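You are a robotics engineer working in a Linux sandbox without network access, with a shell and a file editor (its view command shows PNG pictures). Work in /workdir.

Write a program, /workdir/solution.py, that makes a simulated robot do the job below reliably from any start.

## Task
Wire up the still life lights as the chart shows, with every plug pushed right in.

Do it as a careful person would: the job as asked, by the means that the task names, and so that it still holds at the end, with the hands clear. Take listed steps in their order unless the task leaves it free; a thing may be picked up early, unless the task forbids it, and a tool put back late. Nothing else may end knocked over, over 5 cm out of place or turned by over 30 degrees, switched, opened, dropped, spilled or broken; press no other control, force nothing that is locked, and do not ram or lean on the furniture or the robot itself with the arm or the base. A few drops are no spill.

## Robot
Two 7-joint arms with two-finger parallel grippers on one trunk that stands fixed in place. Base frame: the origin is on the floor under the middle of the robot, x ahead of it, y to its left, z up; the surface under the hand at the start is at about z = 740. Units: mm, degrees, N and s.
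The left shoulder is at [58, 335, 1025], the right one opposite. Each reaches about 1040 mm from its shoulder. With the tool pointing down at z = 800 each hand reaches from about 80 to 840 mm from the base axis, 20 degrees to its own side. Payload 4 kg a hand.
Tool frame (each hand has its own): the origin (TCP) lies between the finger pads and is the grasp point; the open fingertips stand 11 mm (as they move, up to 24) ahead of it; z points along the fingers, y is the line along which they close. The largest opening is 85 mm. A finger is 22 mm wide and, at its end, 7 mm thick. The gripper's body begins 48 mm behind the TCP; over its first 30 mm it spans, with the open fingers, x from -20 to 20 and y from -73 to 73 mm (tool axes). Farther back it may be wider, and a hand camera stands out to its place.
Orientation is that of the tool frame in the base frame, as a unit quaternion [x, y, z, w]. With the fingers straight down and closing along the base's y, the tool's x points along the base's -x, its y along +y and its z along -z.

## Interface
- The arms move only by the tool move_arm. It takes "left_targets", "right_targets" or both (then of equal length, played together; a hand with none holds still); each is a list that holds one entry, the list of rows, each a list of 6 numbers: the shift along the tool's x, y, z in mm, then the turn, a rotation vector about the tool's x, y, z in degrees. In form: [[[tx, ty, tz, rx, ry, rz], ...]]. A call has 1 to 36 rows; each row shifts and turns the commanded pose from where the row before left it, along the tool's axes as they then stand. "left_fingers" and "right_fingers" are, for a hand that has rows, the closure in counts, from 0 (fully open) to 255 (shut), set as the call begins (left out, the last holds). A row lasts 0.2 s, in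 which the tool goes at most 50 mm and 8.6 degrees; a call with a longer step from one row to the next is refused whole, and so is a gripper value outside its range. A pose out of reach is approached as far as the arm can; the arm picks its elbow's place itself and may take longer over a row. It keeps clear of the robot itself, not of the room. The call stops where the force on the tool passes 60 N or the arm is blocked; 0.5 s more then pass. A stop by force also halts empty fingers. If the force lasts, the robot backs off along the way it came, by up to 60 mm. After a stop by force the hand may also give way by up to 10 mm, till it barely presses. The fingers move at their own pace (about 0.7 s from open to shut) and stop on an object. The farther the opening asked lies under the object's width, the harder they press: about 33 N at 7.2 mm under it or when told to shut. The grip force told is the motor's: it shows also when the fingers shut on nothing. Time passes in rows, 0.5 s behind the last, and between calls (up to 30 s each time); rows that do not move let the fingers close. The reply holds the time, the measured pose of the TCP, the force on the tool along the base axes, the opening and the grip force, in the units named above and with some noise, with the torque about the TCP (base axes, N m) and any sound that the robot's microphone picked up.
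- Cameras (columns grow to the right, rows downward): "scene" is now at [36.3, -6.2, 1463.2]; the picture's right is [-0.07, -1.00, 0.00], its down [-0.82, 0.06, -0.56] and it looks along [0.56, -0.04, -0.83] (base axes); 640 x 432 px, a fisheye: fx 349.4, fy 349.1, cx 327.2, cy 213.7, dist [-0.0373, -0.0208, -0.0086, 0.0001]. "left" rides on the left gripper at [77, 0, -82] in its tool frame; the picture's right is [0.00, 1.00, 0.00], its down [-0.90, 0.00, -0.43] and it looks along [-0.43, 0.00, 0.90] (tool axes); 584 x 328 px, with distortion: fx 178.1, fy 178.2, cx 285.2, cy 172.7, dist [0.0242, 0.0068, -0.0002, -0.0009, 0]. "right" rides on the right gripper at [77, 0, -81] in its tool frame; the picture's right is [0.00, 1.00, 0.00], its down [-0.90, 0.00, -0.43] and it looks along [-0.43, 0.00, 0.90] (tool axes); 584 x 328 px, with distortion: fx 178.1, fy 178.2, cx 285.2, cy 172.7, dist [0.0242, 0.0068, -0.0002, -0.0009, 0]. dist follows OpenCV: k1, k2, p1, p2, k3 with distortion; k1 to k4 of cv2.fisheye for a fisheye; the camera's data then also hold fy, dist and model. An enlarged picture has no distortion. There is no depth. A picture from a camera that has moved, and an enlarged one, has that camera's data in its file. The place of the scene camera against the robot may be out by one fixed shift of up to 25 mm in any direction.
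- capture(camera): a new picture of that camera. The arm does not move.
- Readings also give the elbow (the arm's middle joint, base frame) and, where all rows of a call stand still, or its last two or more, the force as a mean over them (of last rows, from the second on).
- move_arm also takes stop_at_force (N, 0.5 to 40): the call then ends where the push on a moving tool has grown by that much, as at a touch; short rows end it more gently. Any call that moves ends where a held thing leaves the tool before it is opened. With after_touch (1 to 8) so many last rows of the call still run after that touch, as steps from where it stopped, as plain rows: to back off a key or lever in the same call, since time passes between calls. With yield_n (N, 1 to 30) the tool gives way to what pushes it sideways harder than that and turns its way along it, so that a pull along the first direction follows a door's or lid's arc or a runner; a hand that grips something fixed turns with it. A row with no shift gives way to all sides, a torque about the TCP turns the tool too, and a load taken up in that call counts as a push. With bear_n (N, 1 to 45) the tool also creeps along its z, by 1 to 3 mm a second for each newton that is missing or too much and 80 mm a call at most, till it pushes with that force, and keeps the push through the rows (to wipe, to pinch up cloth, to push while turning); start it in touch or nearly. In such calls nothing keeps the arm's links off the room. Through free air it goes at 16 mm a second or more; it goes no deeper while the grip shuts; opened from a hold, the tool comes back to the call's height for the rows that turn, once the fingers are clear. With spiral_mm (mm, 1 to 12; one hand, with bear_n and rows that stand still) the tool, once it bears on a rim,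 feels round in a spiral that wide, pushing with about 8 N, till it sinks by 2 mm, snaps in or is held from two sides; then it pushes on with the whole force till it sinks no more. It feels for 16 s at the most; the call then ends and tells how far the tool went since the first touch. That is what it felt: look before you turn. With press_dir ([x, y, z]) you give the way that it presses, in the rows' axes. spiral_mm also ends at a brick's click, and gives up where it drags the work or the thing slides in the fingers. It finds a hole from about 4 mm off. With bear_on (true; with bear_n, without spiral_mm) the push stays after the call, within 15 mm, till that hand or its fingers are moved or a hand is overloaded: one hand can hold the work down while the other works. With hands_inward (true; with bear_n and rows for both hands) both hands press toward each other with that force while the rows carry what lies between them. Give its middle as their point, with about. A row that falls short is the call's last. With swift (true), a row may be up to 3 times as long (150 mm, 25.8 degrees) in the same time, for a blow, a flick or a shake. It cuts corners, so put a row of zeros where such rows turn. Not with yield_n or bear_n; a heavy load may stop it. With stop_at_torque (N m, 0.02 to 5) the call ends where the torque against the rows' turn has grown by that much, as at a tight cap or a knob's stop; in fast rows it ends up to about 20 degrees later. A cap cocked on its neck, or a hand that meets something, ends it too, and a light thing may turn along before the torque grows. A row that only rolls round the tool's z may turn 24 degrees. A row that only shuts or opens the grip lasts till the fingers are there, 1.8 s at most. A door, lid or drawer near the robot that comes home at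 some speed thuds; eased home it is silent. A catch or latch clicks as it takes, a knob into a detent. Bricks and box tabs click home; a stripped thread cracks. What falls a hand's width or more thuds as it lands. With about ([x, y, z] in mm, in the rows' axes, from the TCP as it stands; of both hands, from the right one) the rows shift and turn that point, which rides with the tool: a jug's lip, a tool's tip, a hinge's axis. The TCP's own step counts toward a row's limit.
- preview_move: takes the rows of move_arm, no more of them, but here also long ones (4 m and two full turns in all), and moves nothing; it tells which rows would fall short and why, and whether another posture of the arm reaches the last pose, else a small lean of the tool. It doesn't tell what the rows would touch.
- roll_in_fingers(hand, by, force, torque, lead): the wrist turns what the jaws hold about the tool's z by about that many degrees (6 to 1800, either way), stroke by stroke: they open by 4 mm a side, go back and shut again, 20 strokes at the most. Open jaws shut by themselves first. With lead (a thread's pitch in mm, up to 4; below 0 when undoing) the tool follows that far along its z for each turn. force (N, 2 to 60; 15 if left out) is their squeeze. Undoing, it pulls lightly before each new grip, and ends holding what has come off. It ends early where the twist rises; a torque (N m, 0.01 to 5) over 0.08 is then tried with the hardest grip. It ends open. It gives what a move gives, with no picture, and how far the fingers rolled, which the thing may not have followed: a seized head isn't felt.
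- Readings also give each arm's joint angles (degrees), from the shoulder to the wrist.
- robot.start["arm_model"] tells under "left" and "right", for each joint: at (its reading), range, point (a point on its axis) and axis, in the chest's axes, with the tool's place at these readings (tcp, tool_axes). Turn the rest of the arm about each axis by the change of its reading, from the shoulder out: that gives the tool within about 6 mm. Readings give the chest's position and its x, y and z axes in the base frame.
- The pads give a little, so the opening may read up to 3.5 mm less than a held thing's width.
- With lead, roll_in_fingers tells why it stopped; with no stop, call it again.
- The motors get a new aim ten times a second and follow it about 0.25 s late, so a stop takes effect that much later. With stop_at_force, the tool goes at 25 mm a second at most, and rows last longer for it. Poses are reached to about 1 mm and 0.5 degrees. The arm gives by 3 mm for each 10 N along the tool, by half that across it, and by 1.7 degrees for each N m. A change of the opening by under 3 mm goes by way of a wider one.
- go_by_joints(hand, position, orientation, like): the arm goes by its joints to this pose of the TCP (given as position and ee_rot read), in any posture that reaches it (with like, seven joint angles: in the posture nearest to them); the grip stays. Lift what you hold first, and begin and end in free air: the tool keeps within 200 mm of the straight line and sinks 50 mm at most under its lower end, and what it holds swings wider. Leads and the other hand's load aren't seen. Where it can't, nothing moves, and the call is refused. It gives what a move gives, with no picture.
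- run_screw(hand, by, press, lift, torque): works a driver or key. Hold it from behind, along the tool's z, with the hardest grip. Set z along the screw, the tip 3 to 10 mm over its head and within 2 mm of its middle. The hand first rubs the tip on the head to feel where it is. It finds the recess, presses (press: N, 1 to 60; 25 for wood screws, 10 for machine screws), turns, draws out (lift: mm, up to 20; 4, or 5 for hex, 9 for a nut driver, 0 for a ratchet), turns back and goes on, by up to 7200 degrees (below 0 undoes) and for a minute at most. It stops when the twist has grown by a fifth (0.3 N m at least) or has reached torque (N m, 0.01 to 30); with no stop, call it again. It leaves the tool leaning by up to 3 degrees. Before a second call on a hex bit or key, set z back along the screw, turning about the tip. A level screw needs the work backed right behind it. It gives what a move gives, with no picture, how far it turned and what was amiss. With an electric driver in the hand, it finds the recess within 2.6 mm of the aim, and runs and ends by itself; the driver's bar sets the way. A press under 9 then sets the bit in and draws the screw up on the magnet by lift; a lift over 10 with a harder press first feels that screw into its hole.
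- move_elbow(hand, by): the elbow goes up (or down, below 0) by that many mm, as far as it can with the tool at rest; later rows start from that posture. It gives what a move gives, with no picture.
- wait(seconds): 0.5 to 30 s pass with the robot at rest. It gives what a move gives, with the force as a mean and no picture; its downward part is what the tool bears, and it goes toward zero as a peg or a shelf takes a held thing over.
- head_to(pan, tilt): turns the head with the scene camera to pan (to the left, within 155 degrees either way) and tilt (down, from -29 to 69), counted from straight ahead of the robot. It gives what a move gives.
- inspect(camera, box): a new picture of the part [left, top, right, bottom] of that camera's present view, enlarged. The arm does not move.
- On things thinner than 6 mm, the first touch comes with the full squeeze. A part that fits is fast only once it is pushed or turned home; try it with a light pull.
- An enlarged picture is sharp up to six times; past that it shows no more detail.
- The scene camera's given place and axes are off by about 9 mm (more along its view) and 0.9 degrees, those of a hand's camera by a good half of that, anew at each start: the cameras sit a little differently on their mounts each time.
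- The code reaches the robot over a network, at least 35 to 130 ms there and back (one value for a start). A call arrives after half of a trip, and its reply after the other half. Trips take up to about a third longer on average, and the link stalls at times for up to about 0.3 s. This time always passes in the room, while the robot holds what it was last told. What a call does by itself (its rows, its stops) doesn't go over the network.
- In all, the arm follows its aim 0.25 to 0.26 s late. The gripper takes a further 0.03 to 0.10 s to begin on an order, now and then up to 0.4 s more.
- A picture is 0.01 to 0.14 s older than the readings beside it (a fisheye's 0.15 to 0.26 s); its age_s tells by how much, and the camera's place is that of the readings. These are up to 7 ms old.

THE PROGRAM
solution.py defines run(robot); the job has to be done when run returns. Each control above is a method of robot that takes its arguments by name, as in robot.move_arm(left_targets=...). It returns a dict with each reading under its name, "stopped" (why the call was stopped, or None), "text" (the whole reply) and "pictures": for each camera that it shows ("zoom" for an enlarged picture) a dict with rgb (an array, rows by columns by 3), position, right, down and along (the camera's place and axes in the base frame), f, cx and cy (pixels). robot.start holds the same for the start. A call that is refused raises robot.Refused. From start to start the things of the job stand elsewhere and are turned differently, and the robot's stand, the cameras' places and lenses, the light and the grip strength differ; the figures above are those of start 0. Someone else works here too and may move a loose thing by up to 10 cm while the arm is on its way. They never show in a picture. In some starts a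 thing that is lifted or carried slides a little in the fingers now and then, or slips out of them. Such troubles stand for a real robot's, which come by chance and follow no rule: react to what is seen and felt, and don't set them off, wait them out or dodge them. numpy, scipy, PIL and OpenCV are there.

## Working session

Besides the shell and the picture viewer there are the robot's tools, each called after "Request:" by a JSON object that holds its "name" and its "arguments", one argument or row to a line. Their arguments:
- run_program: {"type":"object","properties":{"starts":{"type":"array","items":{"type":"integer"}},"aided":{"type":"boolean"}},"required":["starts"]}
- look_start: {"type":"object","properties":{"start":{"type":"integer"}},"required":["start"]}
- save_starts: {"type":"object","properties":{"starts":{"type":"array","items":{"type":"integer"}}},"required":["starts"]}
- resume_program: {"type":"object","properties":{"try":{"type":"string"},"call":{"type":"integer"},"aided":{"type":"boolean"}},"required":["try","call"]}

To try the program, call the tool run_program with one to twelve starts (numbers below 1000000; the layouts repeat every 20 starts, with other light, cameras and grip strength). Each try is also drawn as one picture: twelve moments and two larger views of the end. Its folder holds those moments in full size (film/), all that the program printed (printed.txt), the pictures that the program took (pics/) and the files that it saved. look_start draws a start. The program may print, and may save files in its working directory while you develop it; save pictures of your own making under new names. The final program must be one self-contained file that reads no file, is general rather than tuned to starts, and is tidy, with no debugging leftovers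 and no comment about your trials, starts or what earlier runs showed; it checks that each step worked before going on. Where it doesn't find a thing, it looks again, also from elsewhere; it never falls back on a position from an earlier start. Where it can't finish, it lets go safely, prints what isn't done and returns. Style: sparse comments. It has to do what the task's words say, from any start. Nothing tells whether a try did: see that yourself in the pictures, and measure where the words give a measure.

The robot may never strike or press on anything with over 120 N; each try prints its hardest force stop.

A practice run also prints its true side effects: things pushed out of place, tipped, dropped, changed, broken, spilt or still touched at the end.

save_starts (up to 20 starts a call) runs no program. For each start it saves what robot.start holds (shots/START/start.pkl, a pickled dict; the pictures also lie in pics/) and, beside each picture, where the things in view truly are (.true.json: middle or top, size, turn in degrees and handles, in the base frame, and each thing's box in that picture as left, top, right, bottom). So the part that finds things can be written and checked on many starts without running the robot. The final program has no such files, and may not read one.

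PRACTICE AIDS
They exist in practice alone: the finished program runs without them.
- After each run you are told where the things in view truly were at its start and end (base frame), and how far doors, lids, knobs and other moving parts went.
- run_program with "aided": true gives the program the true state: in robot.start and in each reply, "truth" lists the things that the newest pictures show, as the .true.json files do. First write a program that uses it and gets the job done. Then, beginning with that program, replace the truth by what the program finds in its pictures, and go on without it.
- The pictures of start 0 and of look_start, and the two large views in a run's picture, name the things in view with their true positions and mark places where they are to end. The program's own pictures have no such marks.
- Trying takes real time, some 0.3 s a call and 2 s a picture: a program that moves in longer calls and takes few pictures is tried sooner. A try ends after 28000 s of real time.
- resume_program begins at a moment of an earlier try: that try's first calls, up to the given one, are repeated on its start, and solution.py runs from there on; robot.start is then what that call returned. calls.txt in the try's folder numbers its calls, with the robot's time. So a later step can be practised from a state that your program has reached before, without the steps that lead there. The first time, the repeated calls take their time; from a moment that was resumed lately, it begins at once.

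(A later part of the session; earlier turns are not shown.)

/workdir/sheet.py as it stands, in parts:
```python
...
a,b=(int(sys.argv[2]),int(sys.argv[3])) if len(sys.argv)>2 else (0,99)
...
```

View /workdir/tmp/b.png

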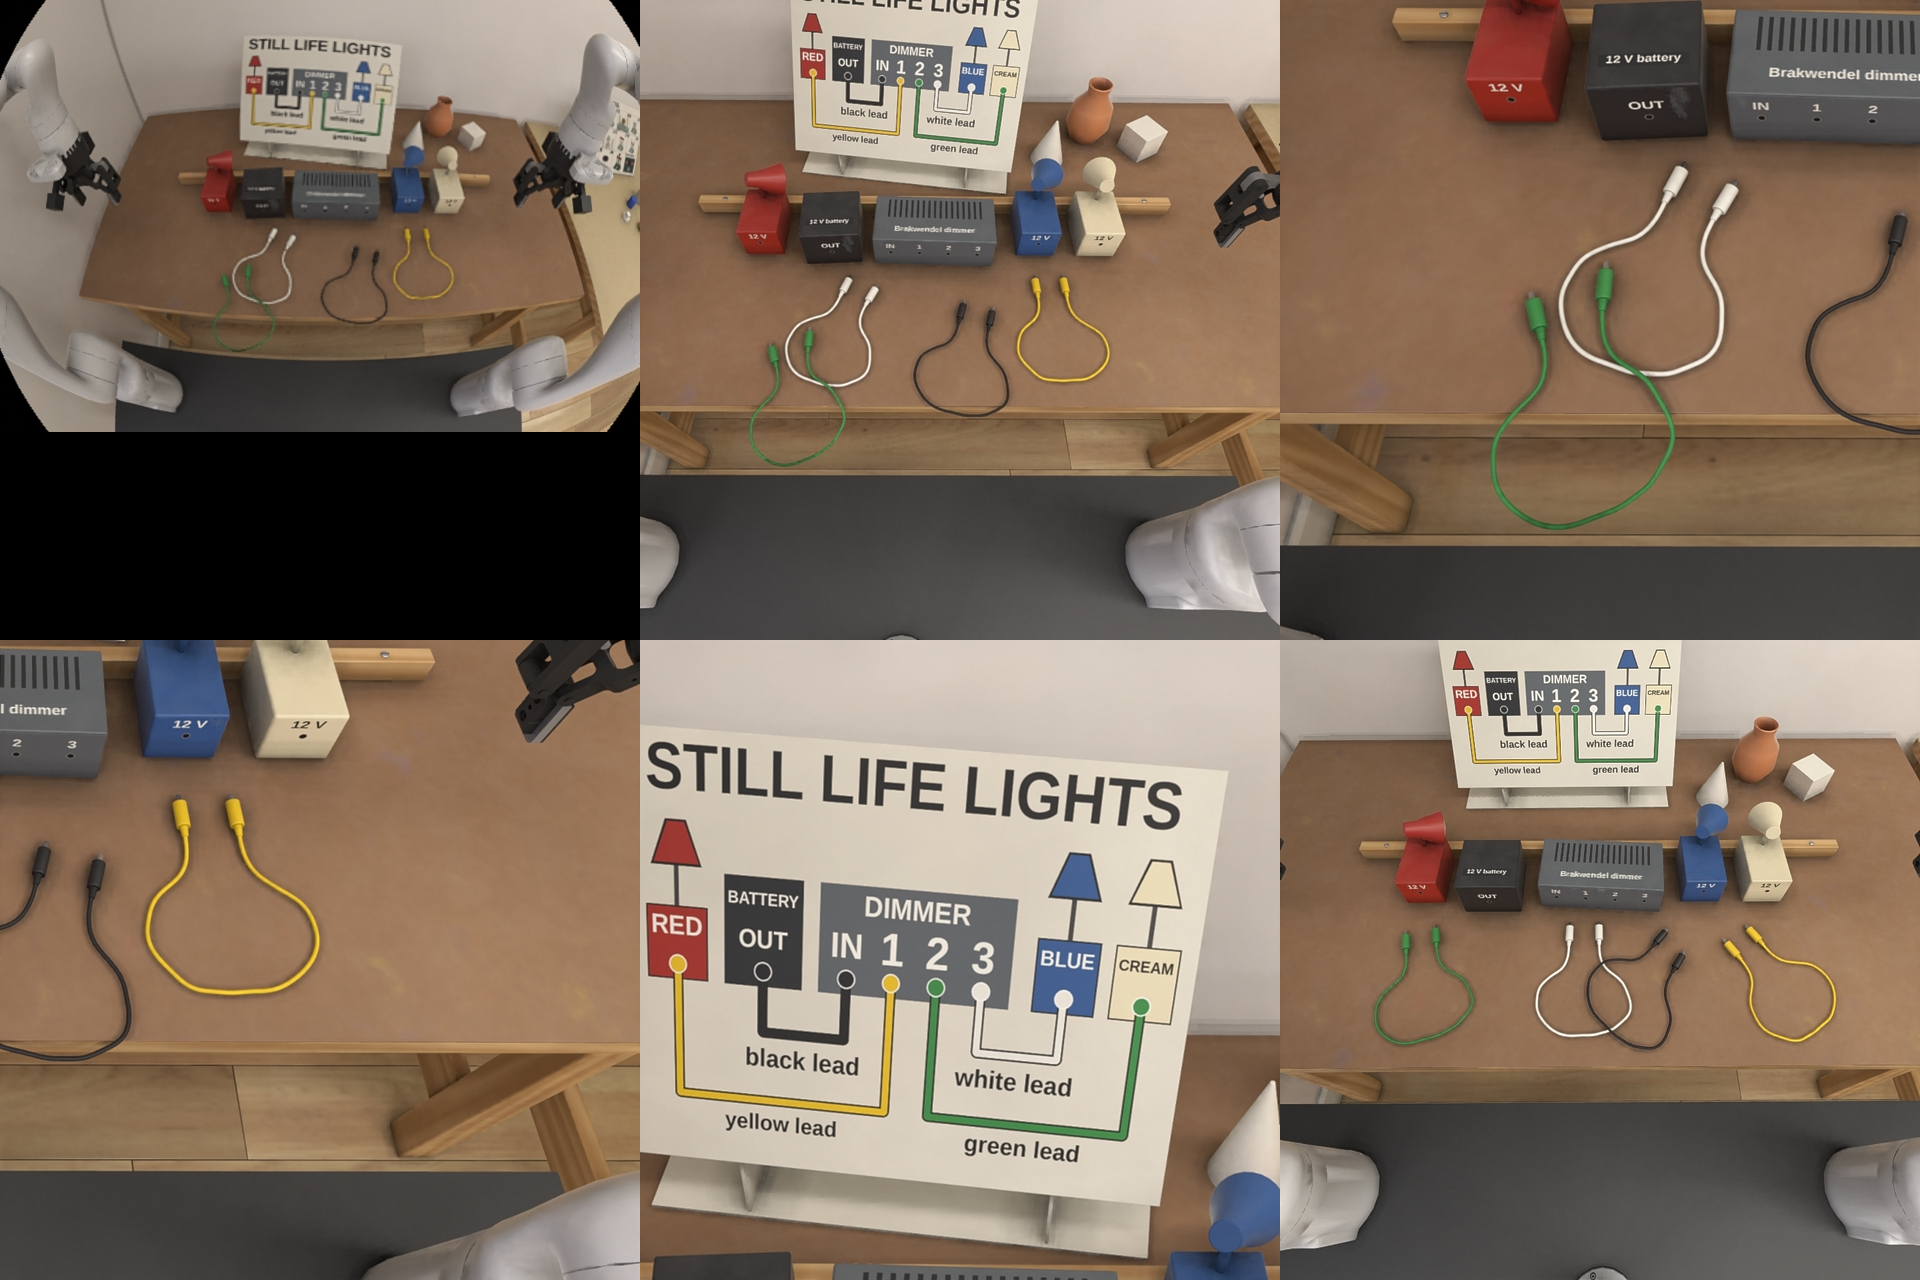

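View /workdir/tmp/a.png

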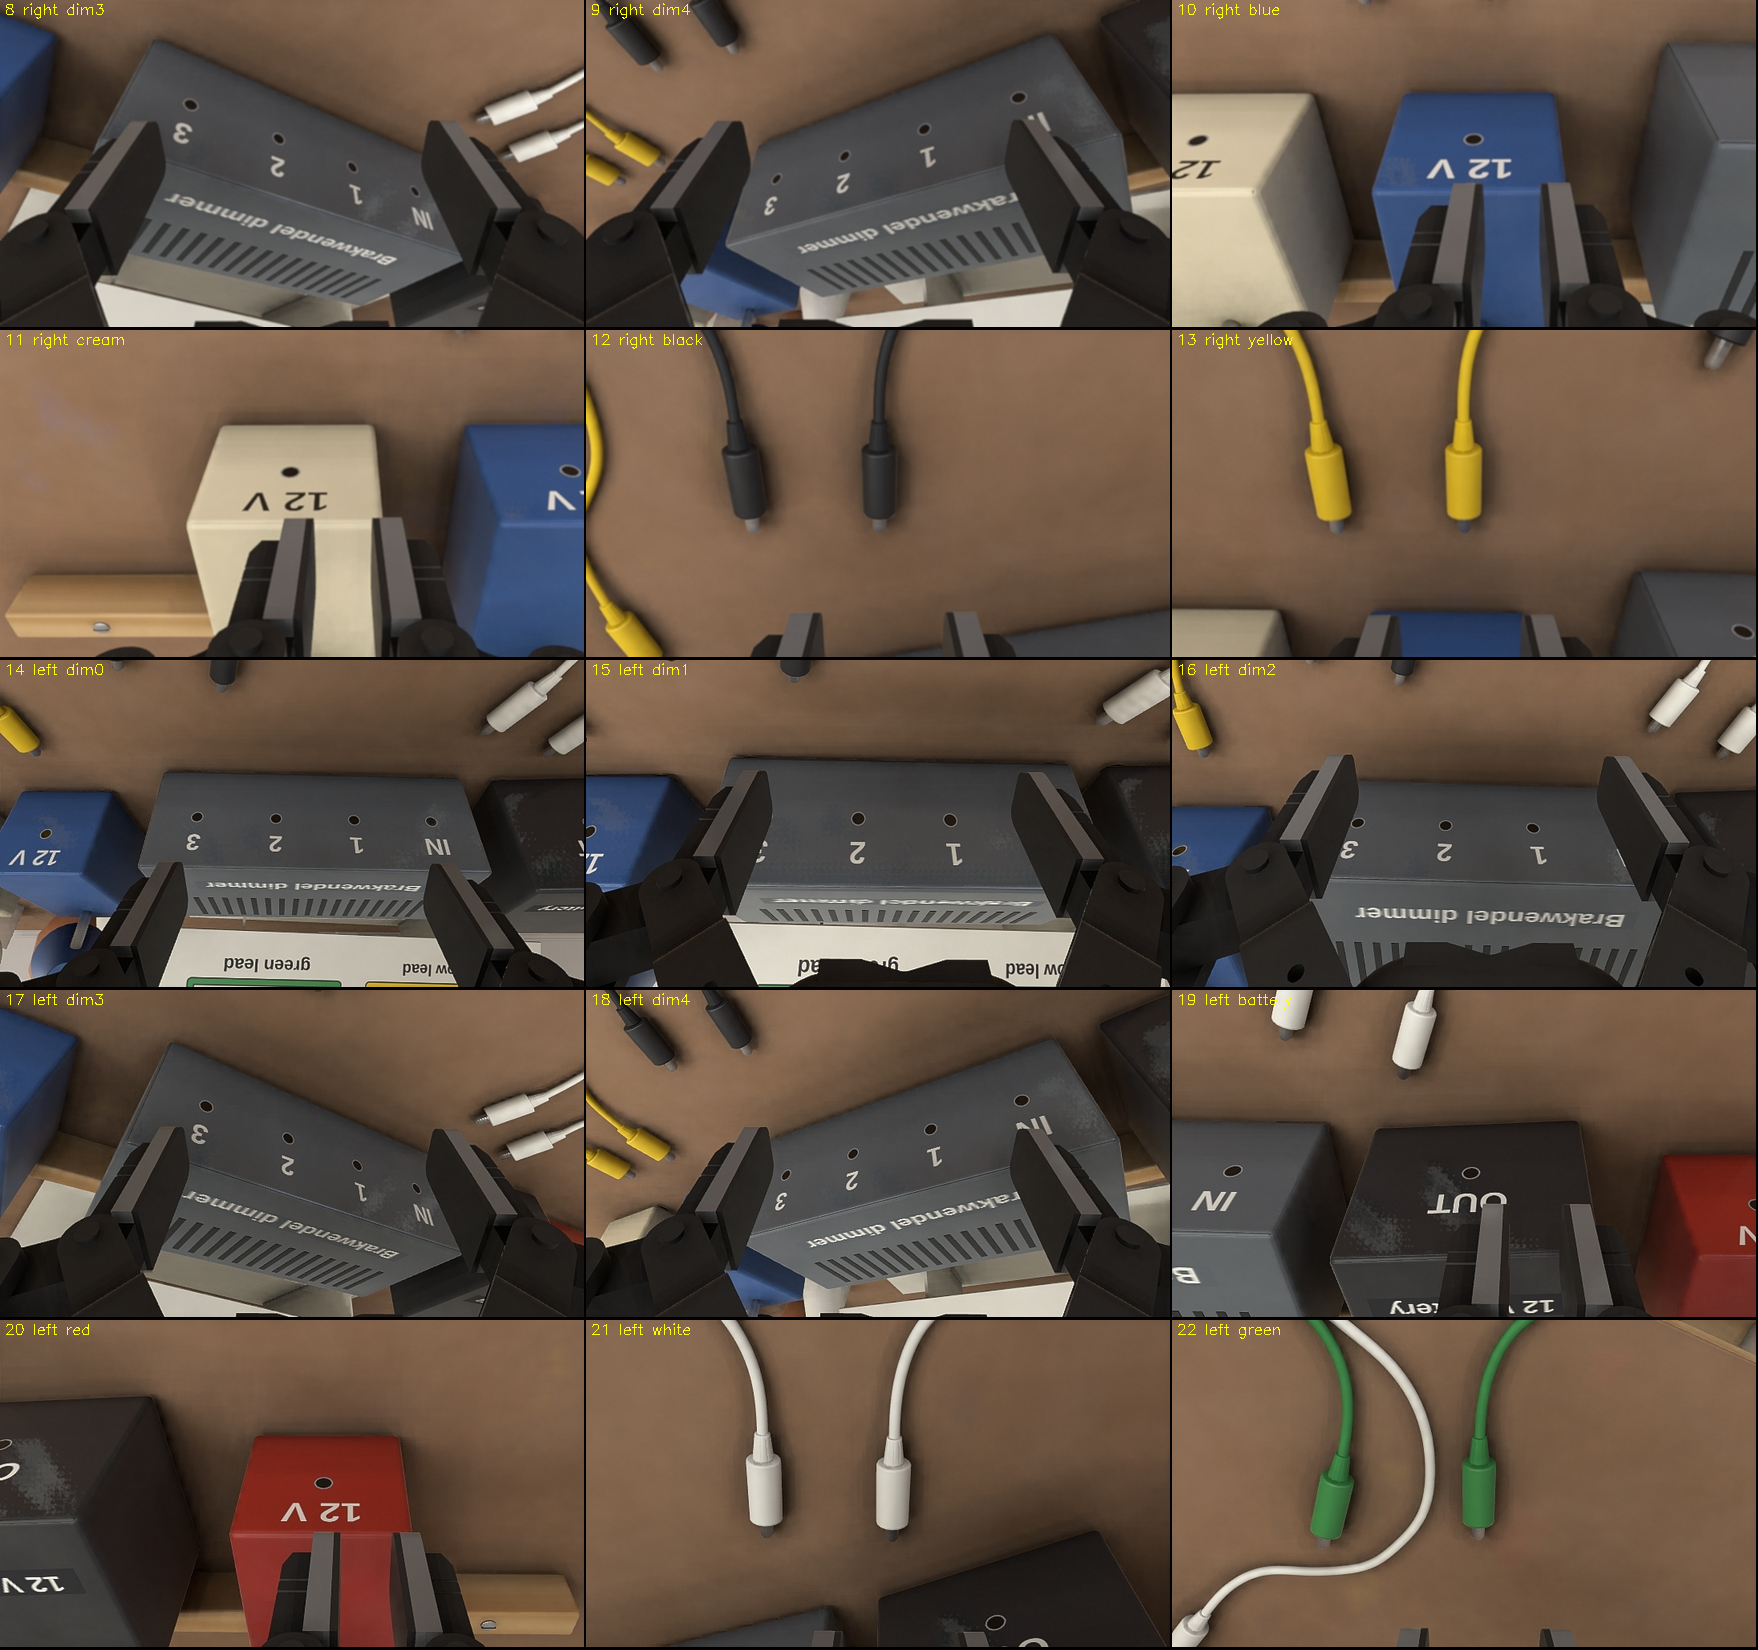

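```bash
cd /workdir; ls; cat lib0.py; cat ortho0.py; cat ba0.py; cat solution.py; cat sheet.py mont.py
```

```text
ba0.py
lib0.py
mont.py
ortho0.py
pics
runs
sheet.py
shots
solution.py
start0
tmp
import numpy as np, cv2, pickle
from scipy.spatial.transform import Rotation as Rot
np.set_printoptions(precision=2,suppress=True,linewidth=200)
def tool(yaw=0, tilt=0):
    return (Rot.from_euler('z',yaw,degrees=True)*Rot.from_euler('y',180-tilt,degrees=True)).as_matrix()
def hd(a): return np.array([np.cos(np.radians(a)),np.sin(np.radians(a)),0])
UP=np.array([0,0,1.])
class B:
    def __init__(s,robot):
        s.r=robot; s.last=robot.start; s.D=[]
        s.cmd={h:s.pose(h) for h in ('left','right')}
    def pose(s,h):
        return np.array(s.last[h+'_position'],float), Rot.from_quat(s.last[h+'_ee_rot']).as_matrix()
    def rows(s,h,p,R,step=40,ang=7,n=None):
        p0,R0=s.cmd[h]
        rv=Rot.from_matrix(R0.T@R).as_rotvec()
        if n is None: n=int(max(1,np.ceil(np.linalg.norm(p-p0)/step),np.ceil(np.degrees(np.linalg.norm(rv))/ang)))
        out=[];Rc=R0
        for i in range(n):
            out.append([float(v) for v in list(Rc.T@(p-p0)/n)+list(np.degrees(rv)/n)])
            Rc=Rc@Rot.from_rotvec(rv/n).as_matrix()
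        return out
    def go(s,h,p=None,R=None,fingers=None,step=40,still=1,**kw):
        if p is None: p=s.cmd[h][0]
        if R is None: R=s.cmd[h][1]
        p=np.array(p,float)
        a={h+'_targets':[s.rows(h,p,R,step)+[[0]*6]*still]}
        if fingers is not None: a[h+'_fingers']=fingers
        r=s.r.move_arm(**a,**kw); s.last=r
        q,Q=s.pose(h)
        if r['stopped'] or 'bear_n' in kw:
            p0=s.cmd[h][0]; d=p-p0
            s.cmd[h]=(p0+d*((q-p0)@d)/(d@d) if d@d>1e-6 and 'bear_n' not in kw else q,R)
            print([l for l in r['text'].split('\n') if not l.startswith(('left_','right_','chest','head','time','right j','left j'))])
        else: s.cmd[h]=(p,R)
        print('go',h,p,'->',q,'ang',np.degrees(Rot.from_matrix(Q.T@R).as_rotvec()),'F',r[h+'_ft_force'],'T',r[h+'_wrist_torque'],'w',r[h+'_gripper_width'],r[h+'_finger_force'],'t',r['time'],[l for l in r['text'].split('\n') if 'sound' in l or 'heard' in l])
        return r
    def by(s,h,d,**kw): return s.go(h,s.cmd[h][0]+d,**kw)
    def aim(s,h,pt,w):
        p,R=s.pose(h); C=p+R@np.array([77,0,-82.]); ax=R@np.array([[0,1,0],[-.9023,0,-.4312],[-.4312,0,.9023]]).T
        v=ax.T@(np.array(pt)-C); u=285.2+178.1*v[0]/v[2]; vv=172.7+178.1*v[1]/v[2]
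        hh=w*328/584
        u=np.clip(u,w/2,584-w/2); vv=np.clip(vv,hh/2,328-hh/2)
        return [int(u-w/2),int(vv-hh/2),int(u+w/2),int(vv+hh/2)]
    def shot(s,h,pt,w,tag=''):
        r=s.r.inspect(camera=h,box=s.aim(h,pt,w)); p=dict(r['pictures']['zoom']); p['tag']=tag; p['hand']=h
        p['tcp']=s.last[h+'_position']; p['q']=s.last[h+'_ee_rot']; p['w']=s.last[h+'_gripper_width']; p['truth']=r.get('truth'); s.D.append(p)
        pickle.dump(s.D,open('D.pkl','wb'))
        return r
def tr(r,*names):
    for t in r.get('truth',[]):
        if any(n in t['name'] for n in names) and 'yaw' in t: print('   truth',t['name'],t['centre'],t['yaw'],t['tilt'],t['foot_top_z'])
import pickle,cv2,numpy as np
def project(p,X):
    v=(X-p['position'])@np.array([p['right'],p['down'],p['along']]).T
    z=np.maximum(v[...,2],1e-3); x,y=v[...,0]/z,v[...,1]/z
    if p.get('model')=='fisheye':
        r=np.hypot(x,y)+1e-9;t=np.arctan(r);k=p['dist'];s=t*(1+k[0]*t**2+k[1]*t**4+k[2]*t**6+k[3]*t**8)/r;x,y=x*s,y*s
    elif 'dist' in p:
        k=p['dist'];r2=x*x+y*y;s=1+k[0]*r2+k[1]*r2**2; x,y=x*s,y*s
    return p['cx']+p['f']*x,p['cy']+p.get('fy',p['f'])*y
if __name__=='__main__':
    ims=[]
    for i in (19,18,11,0,15,12):
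        s=pickle.load(open(f'shots/{i}/start.pkl','rb'))
        xs=np.arange(1200,100,-2.5);ys=np.arange(800,-800,-2.5)
        X=np.stack(np.broadcast_arrays(xs[:,None],ys[None,:],740.),-1)
        p=s['pictures']['scene'];u,v=project(p,X)
        im=cv2.remap(p['rgb'][:,:,::-1],u.astype('f'),v.astype('f'),1)
        for x in range(200,1200,100): cv2.line(im,(0,int((1200-x)/2.5)),(8,int((1200-x)/2.5)),(0,255,255)); cv2.putText(im,str(x),(10,int((1200-x)/2.5)+4),0,.35,(0,255,255))
        for y in range(-700,800,100): cv2.line(im,(int((800-y)/2.5),0),(int((800-y)/2.5),440),(0,120,120)); cv2.putText(im,str(y),(int((800-y)/2.5)-10,20),0,.35,(0,255,255))
        cv2.putText(im,str(i),(560,400),0,1,(0,255,255),2)
        ims.append(im)
    cv2.imwrite('tmp/a.png',np.vstack([np.hstack(ims[:3]),np.hstack(ims[3:])]))
import pickle,cv2,numpy as np
from scipy.spatial.transform import Rotation as Rot
from scipy.optimize import least_squares
from scipy import ndimage as ndi
np.set_printoptions(precision=2,suppress=True,linewidth=200)
D=pickle.load(open('runs/003_start0/D.pkl','rb'))
def cam(p,e=np.zeros(6)):
    R=np.array([p['right'],p['down'],p['along']]).T
    u,_,vt=np.linalg.svd(R);R=u@vt
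    return p['position']+R@e[:3],R@Rot.from_rotvec(np.radians(e[3:6])).as_matrix()
def proj(p,X,e=np.zeros(7)):
    C,R=cam(p,e);v=(np.atleast_2d(X)-C)@R
    return np.array([p['cx'],p['cy']])+p['f']*(1+e[6])*v[:,:2]/v[:,2:]
a=np.radians(-6); n=np.array([np.cos(a),np.sin(a),0]); t=np.array([-n[1],n[0],0]); c=np.array([726,-3,780])-50*n
S={'IN':c+75*t,'1':c+25*t,'2':c-25*t,'3':c-75*t,'blue':[700,-185,780],'cream':[700,-290,780],'bat':[685,190,780],'red':[690,306,780]}
obs=[]
for i,p in enumerate(D):
    g=p['rgb'].astype(np.float32).mean(2)
    for k,X in S.items():
        if not (p['tag'].startswith(k) or (p['tag'].startswith('dim') and k in('IN','1','2','3'))): continue
        u=proj(p,X)[0]; d=np.linalg.norm(np.array(X)-p['position']); r=3*p['f']/d
        if not(10<u[0]<574 and 10<u[1]<317): continue
        # ring blobs
        th=cv2.morphologyEx(g,cv2.MORPH_BLACKHAT,cv2.getStructuringElement(cv2.MORPH_ELLIPSE,(int(r*2.6)|1,)*2))
        sm=ndi.gaussian_filter(th,r*.5); yy,xx=np.mgrid[:g.shape[0],:g.shape[1]]
        sm[np.hypot(xx-u[0],yy-u[1])>4*r]=0
        v,uu=np.unravel_index(sm.argmax(),sm.shape)
        ang=np.linspace(0,2*np.pi,48,endpoint=False); rr=np.arange(.3*r,1.7*r,.1)
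        pr=ndi.map_coordinates(g,[v+np.outer(np.sin(ang),rr),uu+np.outer(np.cos(ang),rr)],order=3)
        j=np.gradient(pr,axis=1).argmax(1); P=np.c_[uu+np.cos(ang)*rr[j],v+np.sin(ang)*rr[j]].astype(np.float32)
        (ex,ey),(A,Bb),phi=cv2.fitEllipse(P)
        Q=(P-[ex,ey])@Rot.from_euler('z',phi,degrees=True).as_matrix()[:2,:2]; res=(np.hypot(Q[:,0]/(A/2),Q[:,1]/(Bb/2))-1).std()
        z=((np.array(X)-p['position'])@p['along'])
        print(i,p['hand'],p['tag'],k,u,np.array([ex,ey]),np.array([A,Bb])*z/p['f'],round(res,3))
        if res<.04: obs.append((i,k,ex,ey))
names=list(S)
def f(x,usef):
    E={'right':x[:7].copy(),'left':x[7:14].copy()}
    if not usef: E['right'][6]=E['left'][6]=0
    X=x[14:].reshape(-1,3)
    return np.concatenate([proj(D[i],X[names.index(k)],E[D[i]['hand']])[0]-[u,v] for i,k,u,v in obs])
for usef in (0,1):
    r=least_squares(f,np.r_[np.zeros(14),np.ravel([S[k] for k in names])],args=(usef,),loss='soft_l1')
    print(r.x[:7],r.x[7:14],r.x[6]*100,r.x[13]*100);print(dict(zip(names,r.x[14:].reshape(-1,3))));print(r.fun.std(),r.fun.reshape(-1,2).T)
import numpy as np, cv2, pickle
from scipy.spatial.transform import Rotation as Rot
np.set_printoptions(precision=2,suppress=True,linewidth=200)
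def tool(yaw=0, tilt=0):
    return (Rot.from_euler('z',yaw,degrees=True)*Rot.from_euler('y',180-tilt,degrees=True)).as_matrix()
def hd(a): return np.array([np.cos(np.radians(a)),np.sin(np.radians(a)),0])
UP=np.array([0,0,1.])
class B:
    def __init__(s,robot):
        s.r=robot; s.last=robot.start; s.D=[]
        s.cmd={h:s.pose(h) for h in ('left','right')}
    def pose(s,h):
        return np.array(s.last[h+'_position'],float), Rot.from_quat(s.last[h+'_ee_rot']).as_matrix()
    def rows(s,h,p,R,step=40,ang=7,n=None):
        p0,R0=s.cmd[h]
        rv=Rot.from_matrix(R0.T@R).as_rotvec()
        if n is None: n=int(max(1,np.ceil(np.linalg.norm(p-p0)/step),np.ceil(np.degrees(np.linalg.norm(rv))/ang)))
        out=[];Rc=R0
        for i in range(n):
            out.append([float(v) for v in list(Rc.T@(p-p0)/n)+list(np.degrees(rv)/n)])
            Rc=Rc@Rot.from_rotvec(rv/n).as_matrix()
        return out
    def go(s,h,p=None,R=None,fingers=None,step=40,still=1,**kw):
        if p is None: p=s.cmd[h][0]
        if R is None: R=s.cmd[h][1]
        p=np.array(p,float)
        a={h+'_targets':[s.rows(h,p,R,step)+[[0]*6]*still]}
        if fingers is not None: a[h+'_fingers']=fingers
        r=s.r.move_arm(**a,**kw); s.last=r
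        q,Q=s.pose(h)
        if r['stopped'] or 'bear_n' in kw:
            p0=s.cmd[h][0]; d=p-p0
            s.cmd[h]=(p0+d*((q-p0)@d)/(d@d) if d@d>1e-6 and 'bear_n' not in kw else q,R)
            print([l for l in r['text'].split('\n') if not l.startswith(('left_','right_','chest','head','time','right j','left j'))])
        else: s.cmd[h]=(p,R)
        print('go',h,p,'->',q,'ang',np.degrees(Rot.from_matrix(Q.T@R).as_rotvec()),'F',r[h+'_ft_force'],'T',r[h+'_wrist_torque'],'w',r[h+'_gripper_width'],r[h+'_finger_force'],'t',r['time'],[l for l in r['text'].split('\n') if 'sound' in l or 'heard' in l])
        return r
    def by(s,h,d,**kw): return s.go(h,s.cmd[h][0]+d,**kw)
    def aim(s,h,pt,w):
        p,R=s.pose(h); C=p+R@np.array([77,0,-82.]); ax=R@np.array([[0,1,0],[-.9023,0,-.4312],[-.4312,0,.9023]]).T
        v=ax.T@(np.array(pt)-C); u=285.2+178.1*v[0]/v[2]; vv=172.7+178.1*v[1]/v[2]
        hh=w*328/584
        u=np.clip(u,w/2,584-w/2); vv=np.clip(vv,hh/2,328-hh/2)
        return [int(u-w/2),int(vv-hh/2),int(u+w/2),int(vv+hh/2)]
    def shot(s,h,pt,w,tag=''):
        r=s.r.inspect(camera=h,box=s.aim(h,pt,w)); p=dict(r['pictures']['zoom']); p['tag']=tag; p['hand']=h
        p['tcp']=s.last[h+'_position']; p['q']=s.last[h+'_ee_rot']; p['w']=s.last[h+'_gripper_width']; p['truth']=r.get('truth'); s.D.append(p)
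        pickle.dump(s.D,open('D.pkl','wb'))
        return r
def tr(r,*names):
    for t in r.get('truth',[]):
        if any(n in t['name'] for n in names) and 'yaw' in t: print('   truth',t['name'],t['centre'],t['yaw'],t['tilt'],t['foot_top_z'])
def project(p,X):
    v=(X-p['position'])@np.array([p['right'],p['down'],p['along']]).T
    z=np.maximum(v[...,2],1e-3); x,y=v[...,0]/z,v[...,1]/z
    r=np.hypot(x,y)+1e-9;t=np.arctan(r);k=p['dist'];s=t*(1+k[0]*t**2+k[1]*t**4+k[2]*t**6+k[3]*t**8)/r;x,y=x*s,y*s
    return np.stack([p['cx']+p['f']*x,p['cy']+p.get('fy',p['f'])*y],-1)
def run(robot):
    b=B(robot); T={}
    def keep(r,cam,tag,key='zoom'):
        p=dict(r['pictures'][key]); p.update(tag=tag,hand=cam,truth=r.get('truth')); b.D.append(p)
        if cam!='scene': p['tcp']=b.last[cam+'_position']; p['q']=b.last[cam+'_ee_rot']; p['w']=b.last[cam+'_gripper_width']
        for t in r['truth']:
            if 'plug' not in t['name']: T[t['name']]=t
        return p
    park={'left':[350,400,1050],'right':[350,-400,1050]}
    for h in park: b.go(h,park[h],tool())
    b.last=robot.head_to(pan=0,tilt=55)
    r=robot.capture(camera='scene'); p=keep(r,'scene','full','scene')
    plugs=[t for t in r['truth'] if 'plug' in t['name']]
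    c=np.array(T['blue spotlight']['centre'])+[-65,180,-67]
    def sbox(X):
        u=project(p,np.array(X,float)); return [int(max(0,u[:,0].min())),int(max(0,u[:,1].min())),int(min(640,u[:,0].max())),int(min(432,u[:,1].max()))]
    keep(robot.inspect(camera='scene',box=sbox(c+[[120,450,90],[120,-450,90],[-320,450,0],[-320,-450,0],[-320,0,0],[120,0,90]])),'scene','table')
    for s in (1,-1):
        keep(robot.inspect(camera='scene',box=sbox(c+[[20,s*450,0],[20,-s*20,0],[-320,s*450,0],[-320,-s*20,0]])),'scene','half')
    keep(robot.inspect(camera='scene',box=sbox(c+[[230,250,40],[230,-170,40],[300,250,330],[300,-170,330]])),'scene','chart')
    for h,devs,col in (('right',('blue','cream'),('black','yellow')),('left',('battery','red'),('white','green'))):
        S=c+[-10,0,40]
        for k,(d,y,t) in enumerate([([-90,0,80],0,30),([-90,0,30],0,25),([-90,0,60],0,0),([-70,-40,60],30,15),([-70,40,60],-30,15)]):
            b.go(h,S+d,tool(y,t),still=2,fingers=0)
            keep(robot.inspect(camera=h,box=b.aim(h,S,300)),h,'dim%d'%k)
        for d in devs:
            t=[v for k,v in T.items() if k.startswith(d)]
            if not t: continue
            S=np.array(t[0]['centre'])*[1,1,0]+[-58,0,780]
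            b.go(h,S+[-45,20,100],tool(0,12),still=2,fingers=215)
            keep(robot.inspect(camera=h,box=b.aim(h,S,200)),h,d)
        for d in col:
            t=[v for v in plugs if v['name'].startswith(d)][0]
            a=t['yaw']+90; R=tool(a,12); G=np.array(t['centre'])
            b.go(h,G-21*R[:,2]+[0,0,90],R,fingers=170,still=2)
            keep(robot.inspect(camera=h,box=b.aim(h,G,200)),h,d)
        b.go(h,park[h],tool())
    pickle.dump(b.D,open('D.pkl','wb'))
import pickle,cv2,numpy as np,sys
D=pickle.load(open(sys.argv[1],'rb'))
a,b=(int(sys.argv[2]),int(sys.argv[3])) if len(sys.argv)>2 else (0,99)
ims=[]
for i,p in list(enumerate(D))[a:b]:
    im=p['rgb'][:330,:586,::-1].copy(); cv2.putText(im,f"{i} {p.get('hand')} {p.get('tag')}",(4,14),0,.5,(0,255,255),1)
    im=cv2.copyMakeBorder(im,0,330-im.shape[0],0,586-im.shape[1],0); ims.append(im)
while len(ims)%3: ims.append(ims[0]*0)
cv2.imwrite('tmp/a.png',np.vstack([np.hstack(ims[i:i+3]) for i in range(0,len(ims),3)]))
import sys,cv2,numpy as np,os
out=sys.argv[1]; cols=int(sys.argv[2]); sc=float(sys.argv[3]); fs=sys.argv[4:]
ims=[]
for f in fs:
    im=cv2.imread(f)
    if sc!=1: im=cv2.resize(im,None,fx=sc,fy=sc,interpolation=cv2.INTER_CUBIC if sc>1 else cv2.INTER_AREA)
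    cv2.putText(im,os.path.basename(f)[:-4],(4,14),0,.5,(0,255,255),1); ims.append(im)
H=max(i.shape[0] for i in ims);W=max(i.shape[1] for i in ims)
rows=(len(ims)+cols-1)//cols
M=np.zeros((H*rows,W*cols,3),np.uint8)
for k,im in enumerate(ims): M[k//cols*H:k//cols*H+im.shape[0],k%cols*W:k%cols*W+im.shape[1]]=im
cv2.imwrite(out,M)
```

View /workdir/start0/pics/000_scene.png

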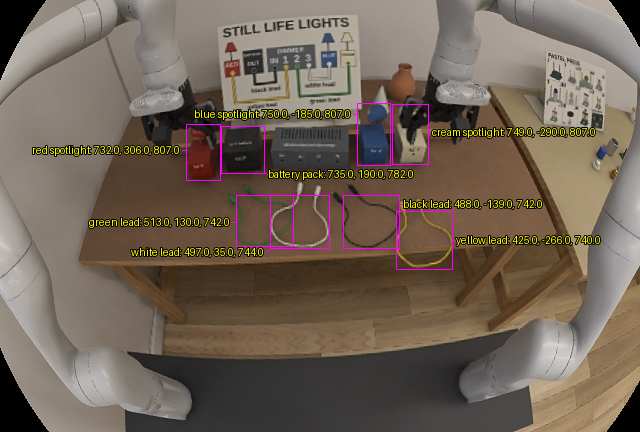

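```bash
cd /workdir; python - <<'E'
import pickle,cv2,numpy as np
ims=[]
for s in (27,28,30,31,35,39):
    D=pickle.load(open(f'runs/007_start{s}/D.pkl','rb'))
    ims.append(D[1]['rgb'][:,:,::-1]); print(s,D[1]['rgb'].shape,D[1]['f'],D[2]['rgb'].shape,D[2]['f'])
H=max(i.shape[0] for i in ims)
ims=[cv2.copyMakeBorder(i,0,H-i.shape[0],0,640-i.shape[1],0) for i in ims]
cv2.imwrite('tmp/a.png',np.vstack([np.hstack(ims[:3]),np.hstack(ims[3:])]))
E
python sheet.py runs/007_start28/D.pkl 5 23; cp tmp/a.png tmp/b.png;python - <<'E'
import pickle,cv2,numpy as np
ims=[]
for s in (27,28,30,31,35,39):
    D=pickle.load(open(f'/workdir/runs/007_start{s}/D.pkl','rb'))
    ims.append(D[1]['rgb'][:,:,::-1])
H=max(i.shape[0] for i in ims)
ims=[cv2.copyMakeBorder(i,0,H-i.shape[0],0,640-i.shape[1],0) for i in ims]
cv2.imwrite('/workdir/tmp/a.png',np.vstack([np.hstack(ims[:3]),np.hstack(ims[3:])]))
E
```

```text
27 (640, 640, 3) 509.1 (640, 640, 3) 970.5
28 (640, 640, 3) 486.3 (640, 640, 3) 934.5
30 (640, 640, 3) 485.7 (640, 640, 3) 933.8
31 (640, 640, 3) 509.6 (640, 640, 3) 981.9
35 (640, 640, 3) 462.9 (640, 640, 3) 887.5
39 (640, 640, 3) 485.9 (640, 640, 3) 940.6
```

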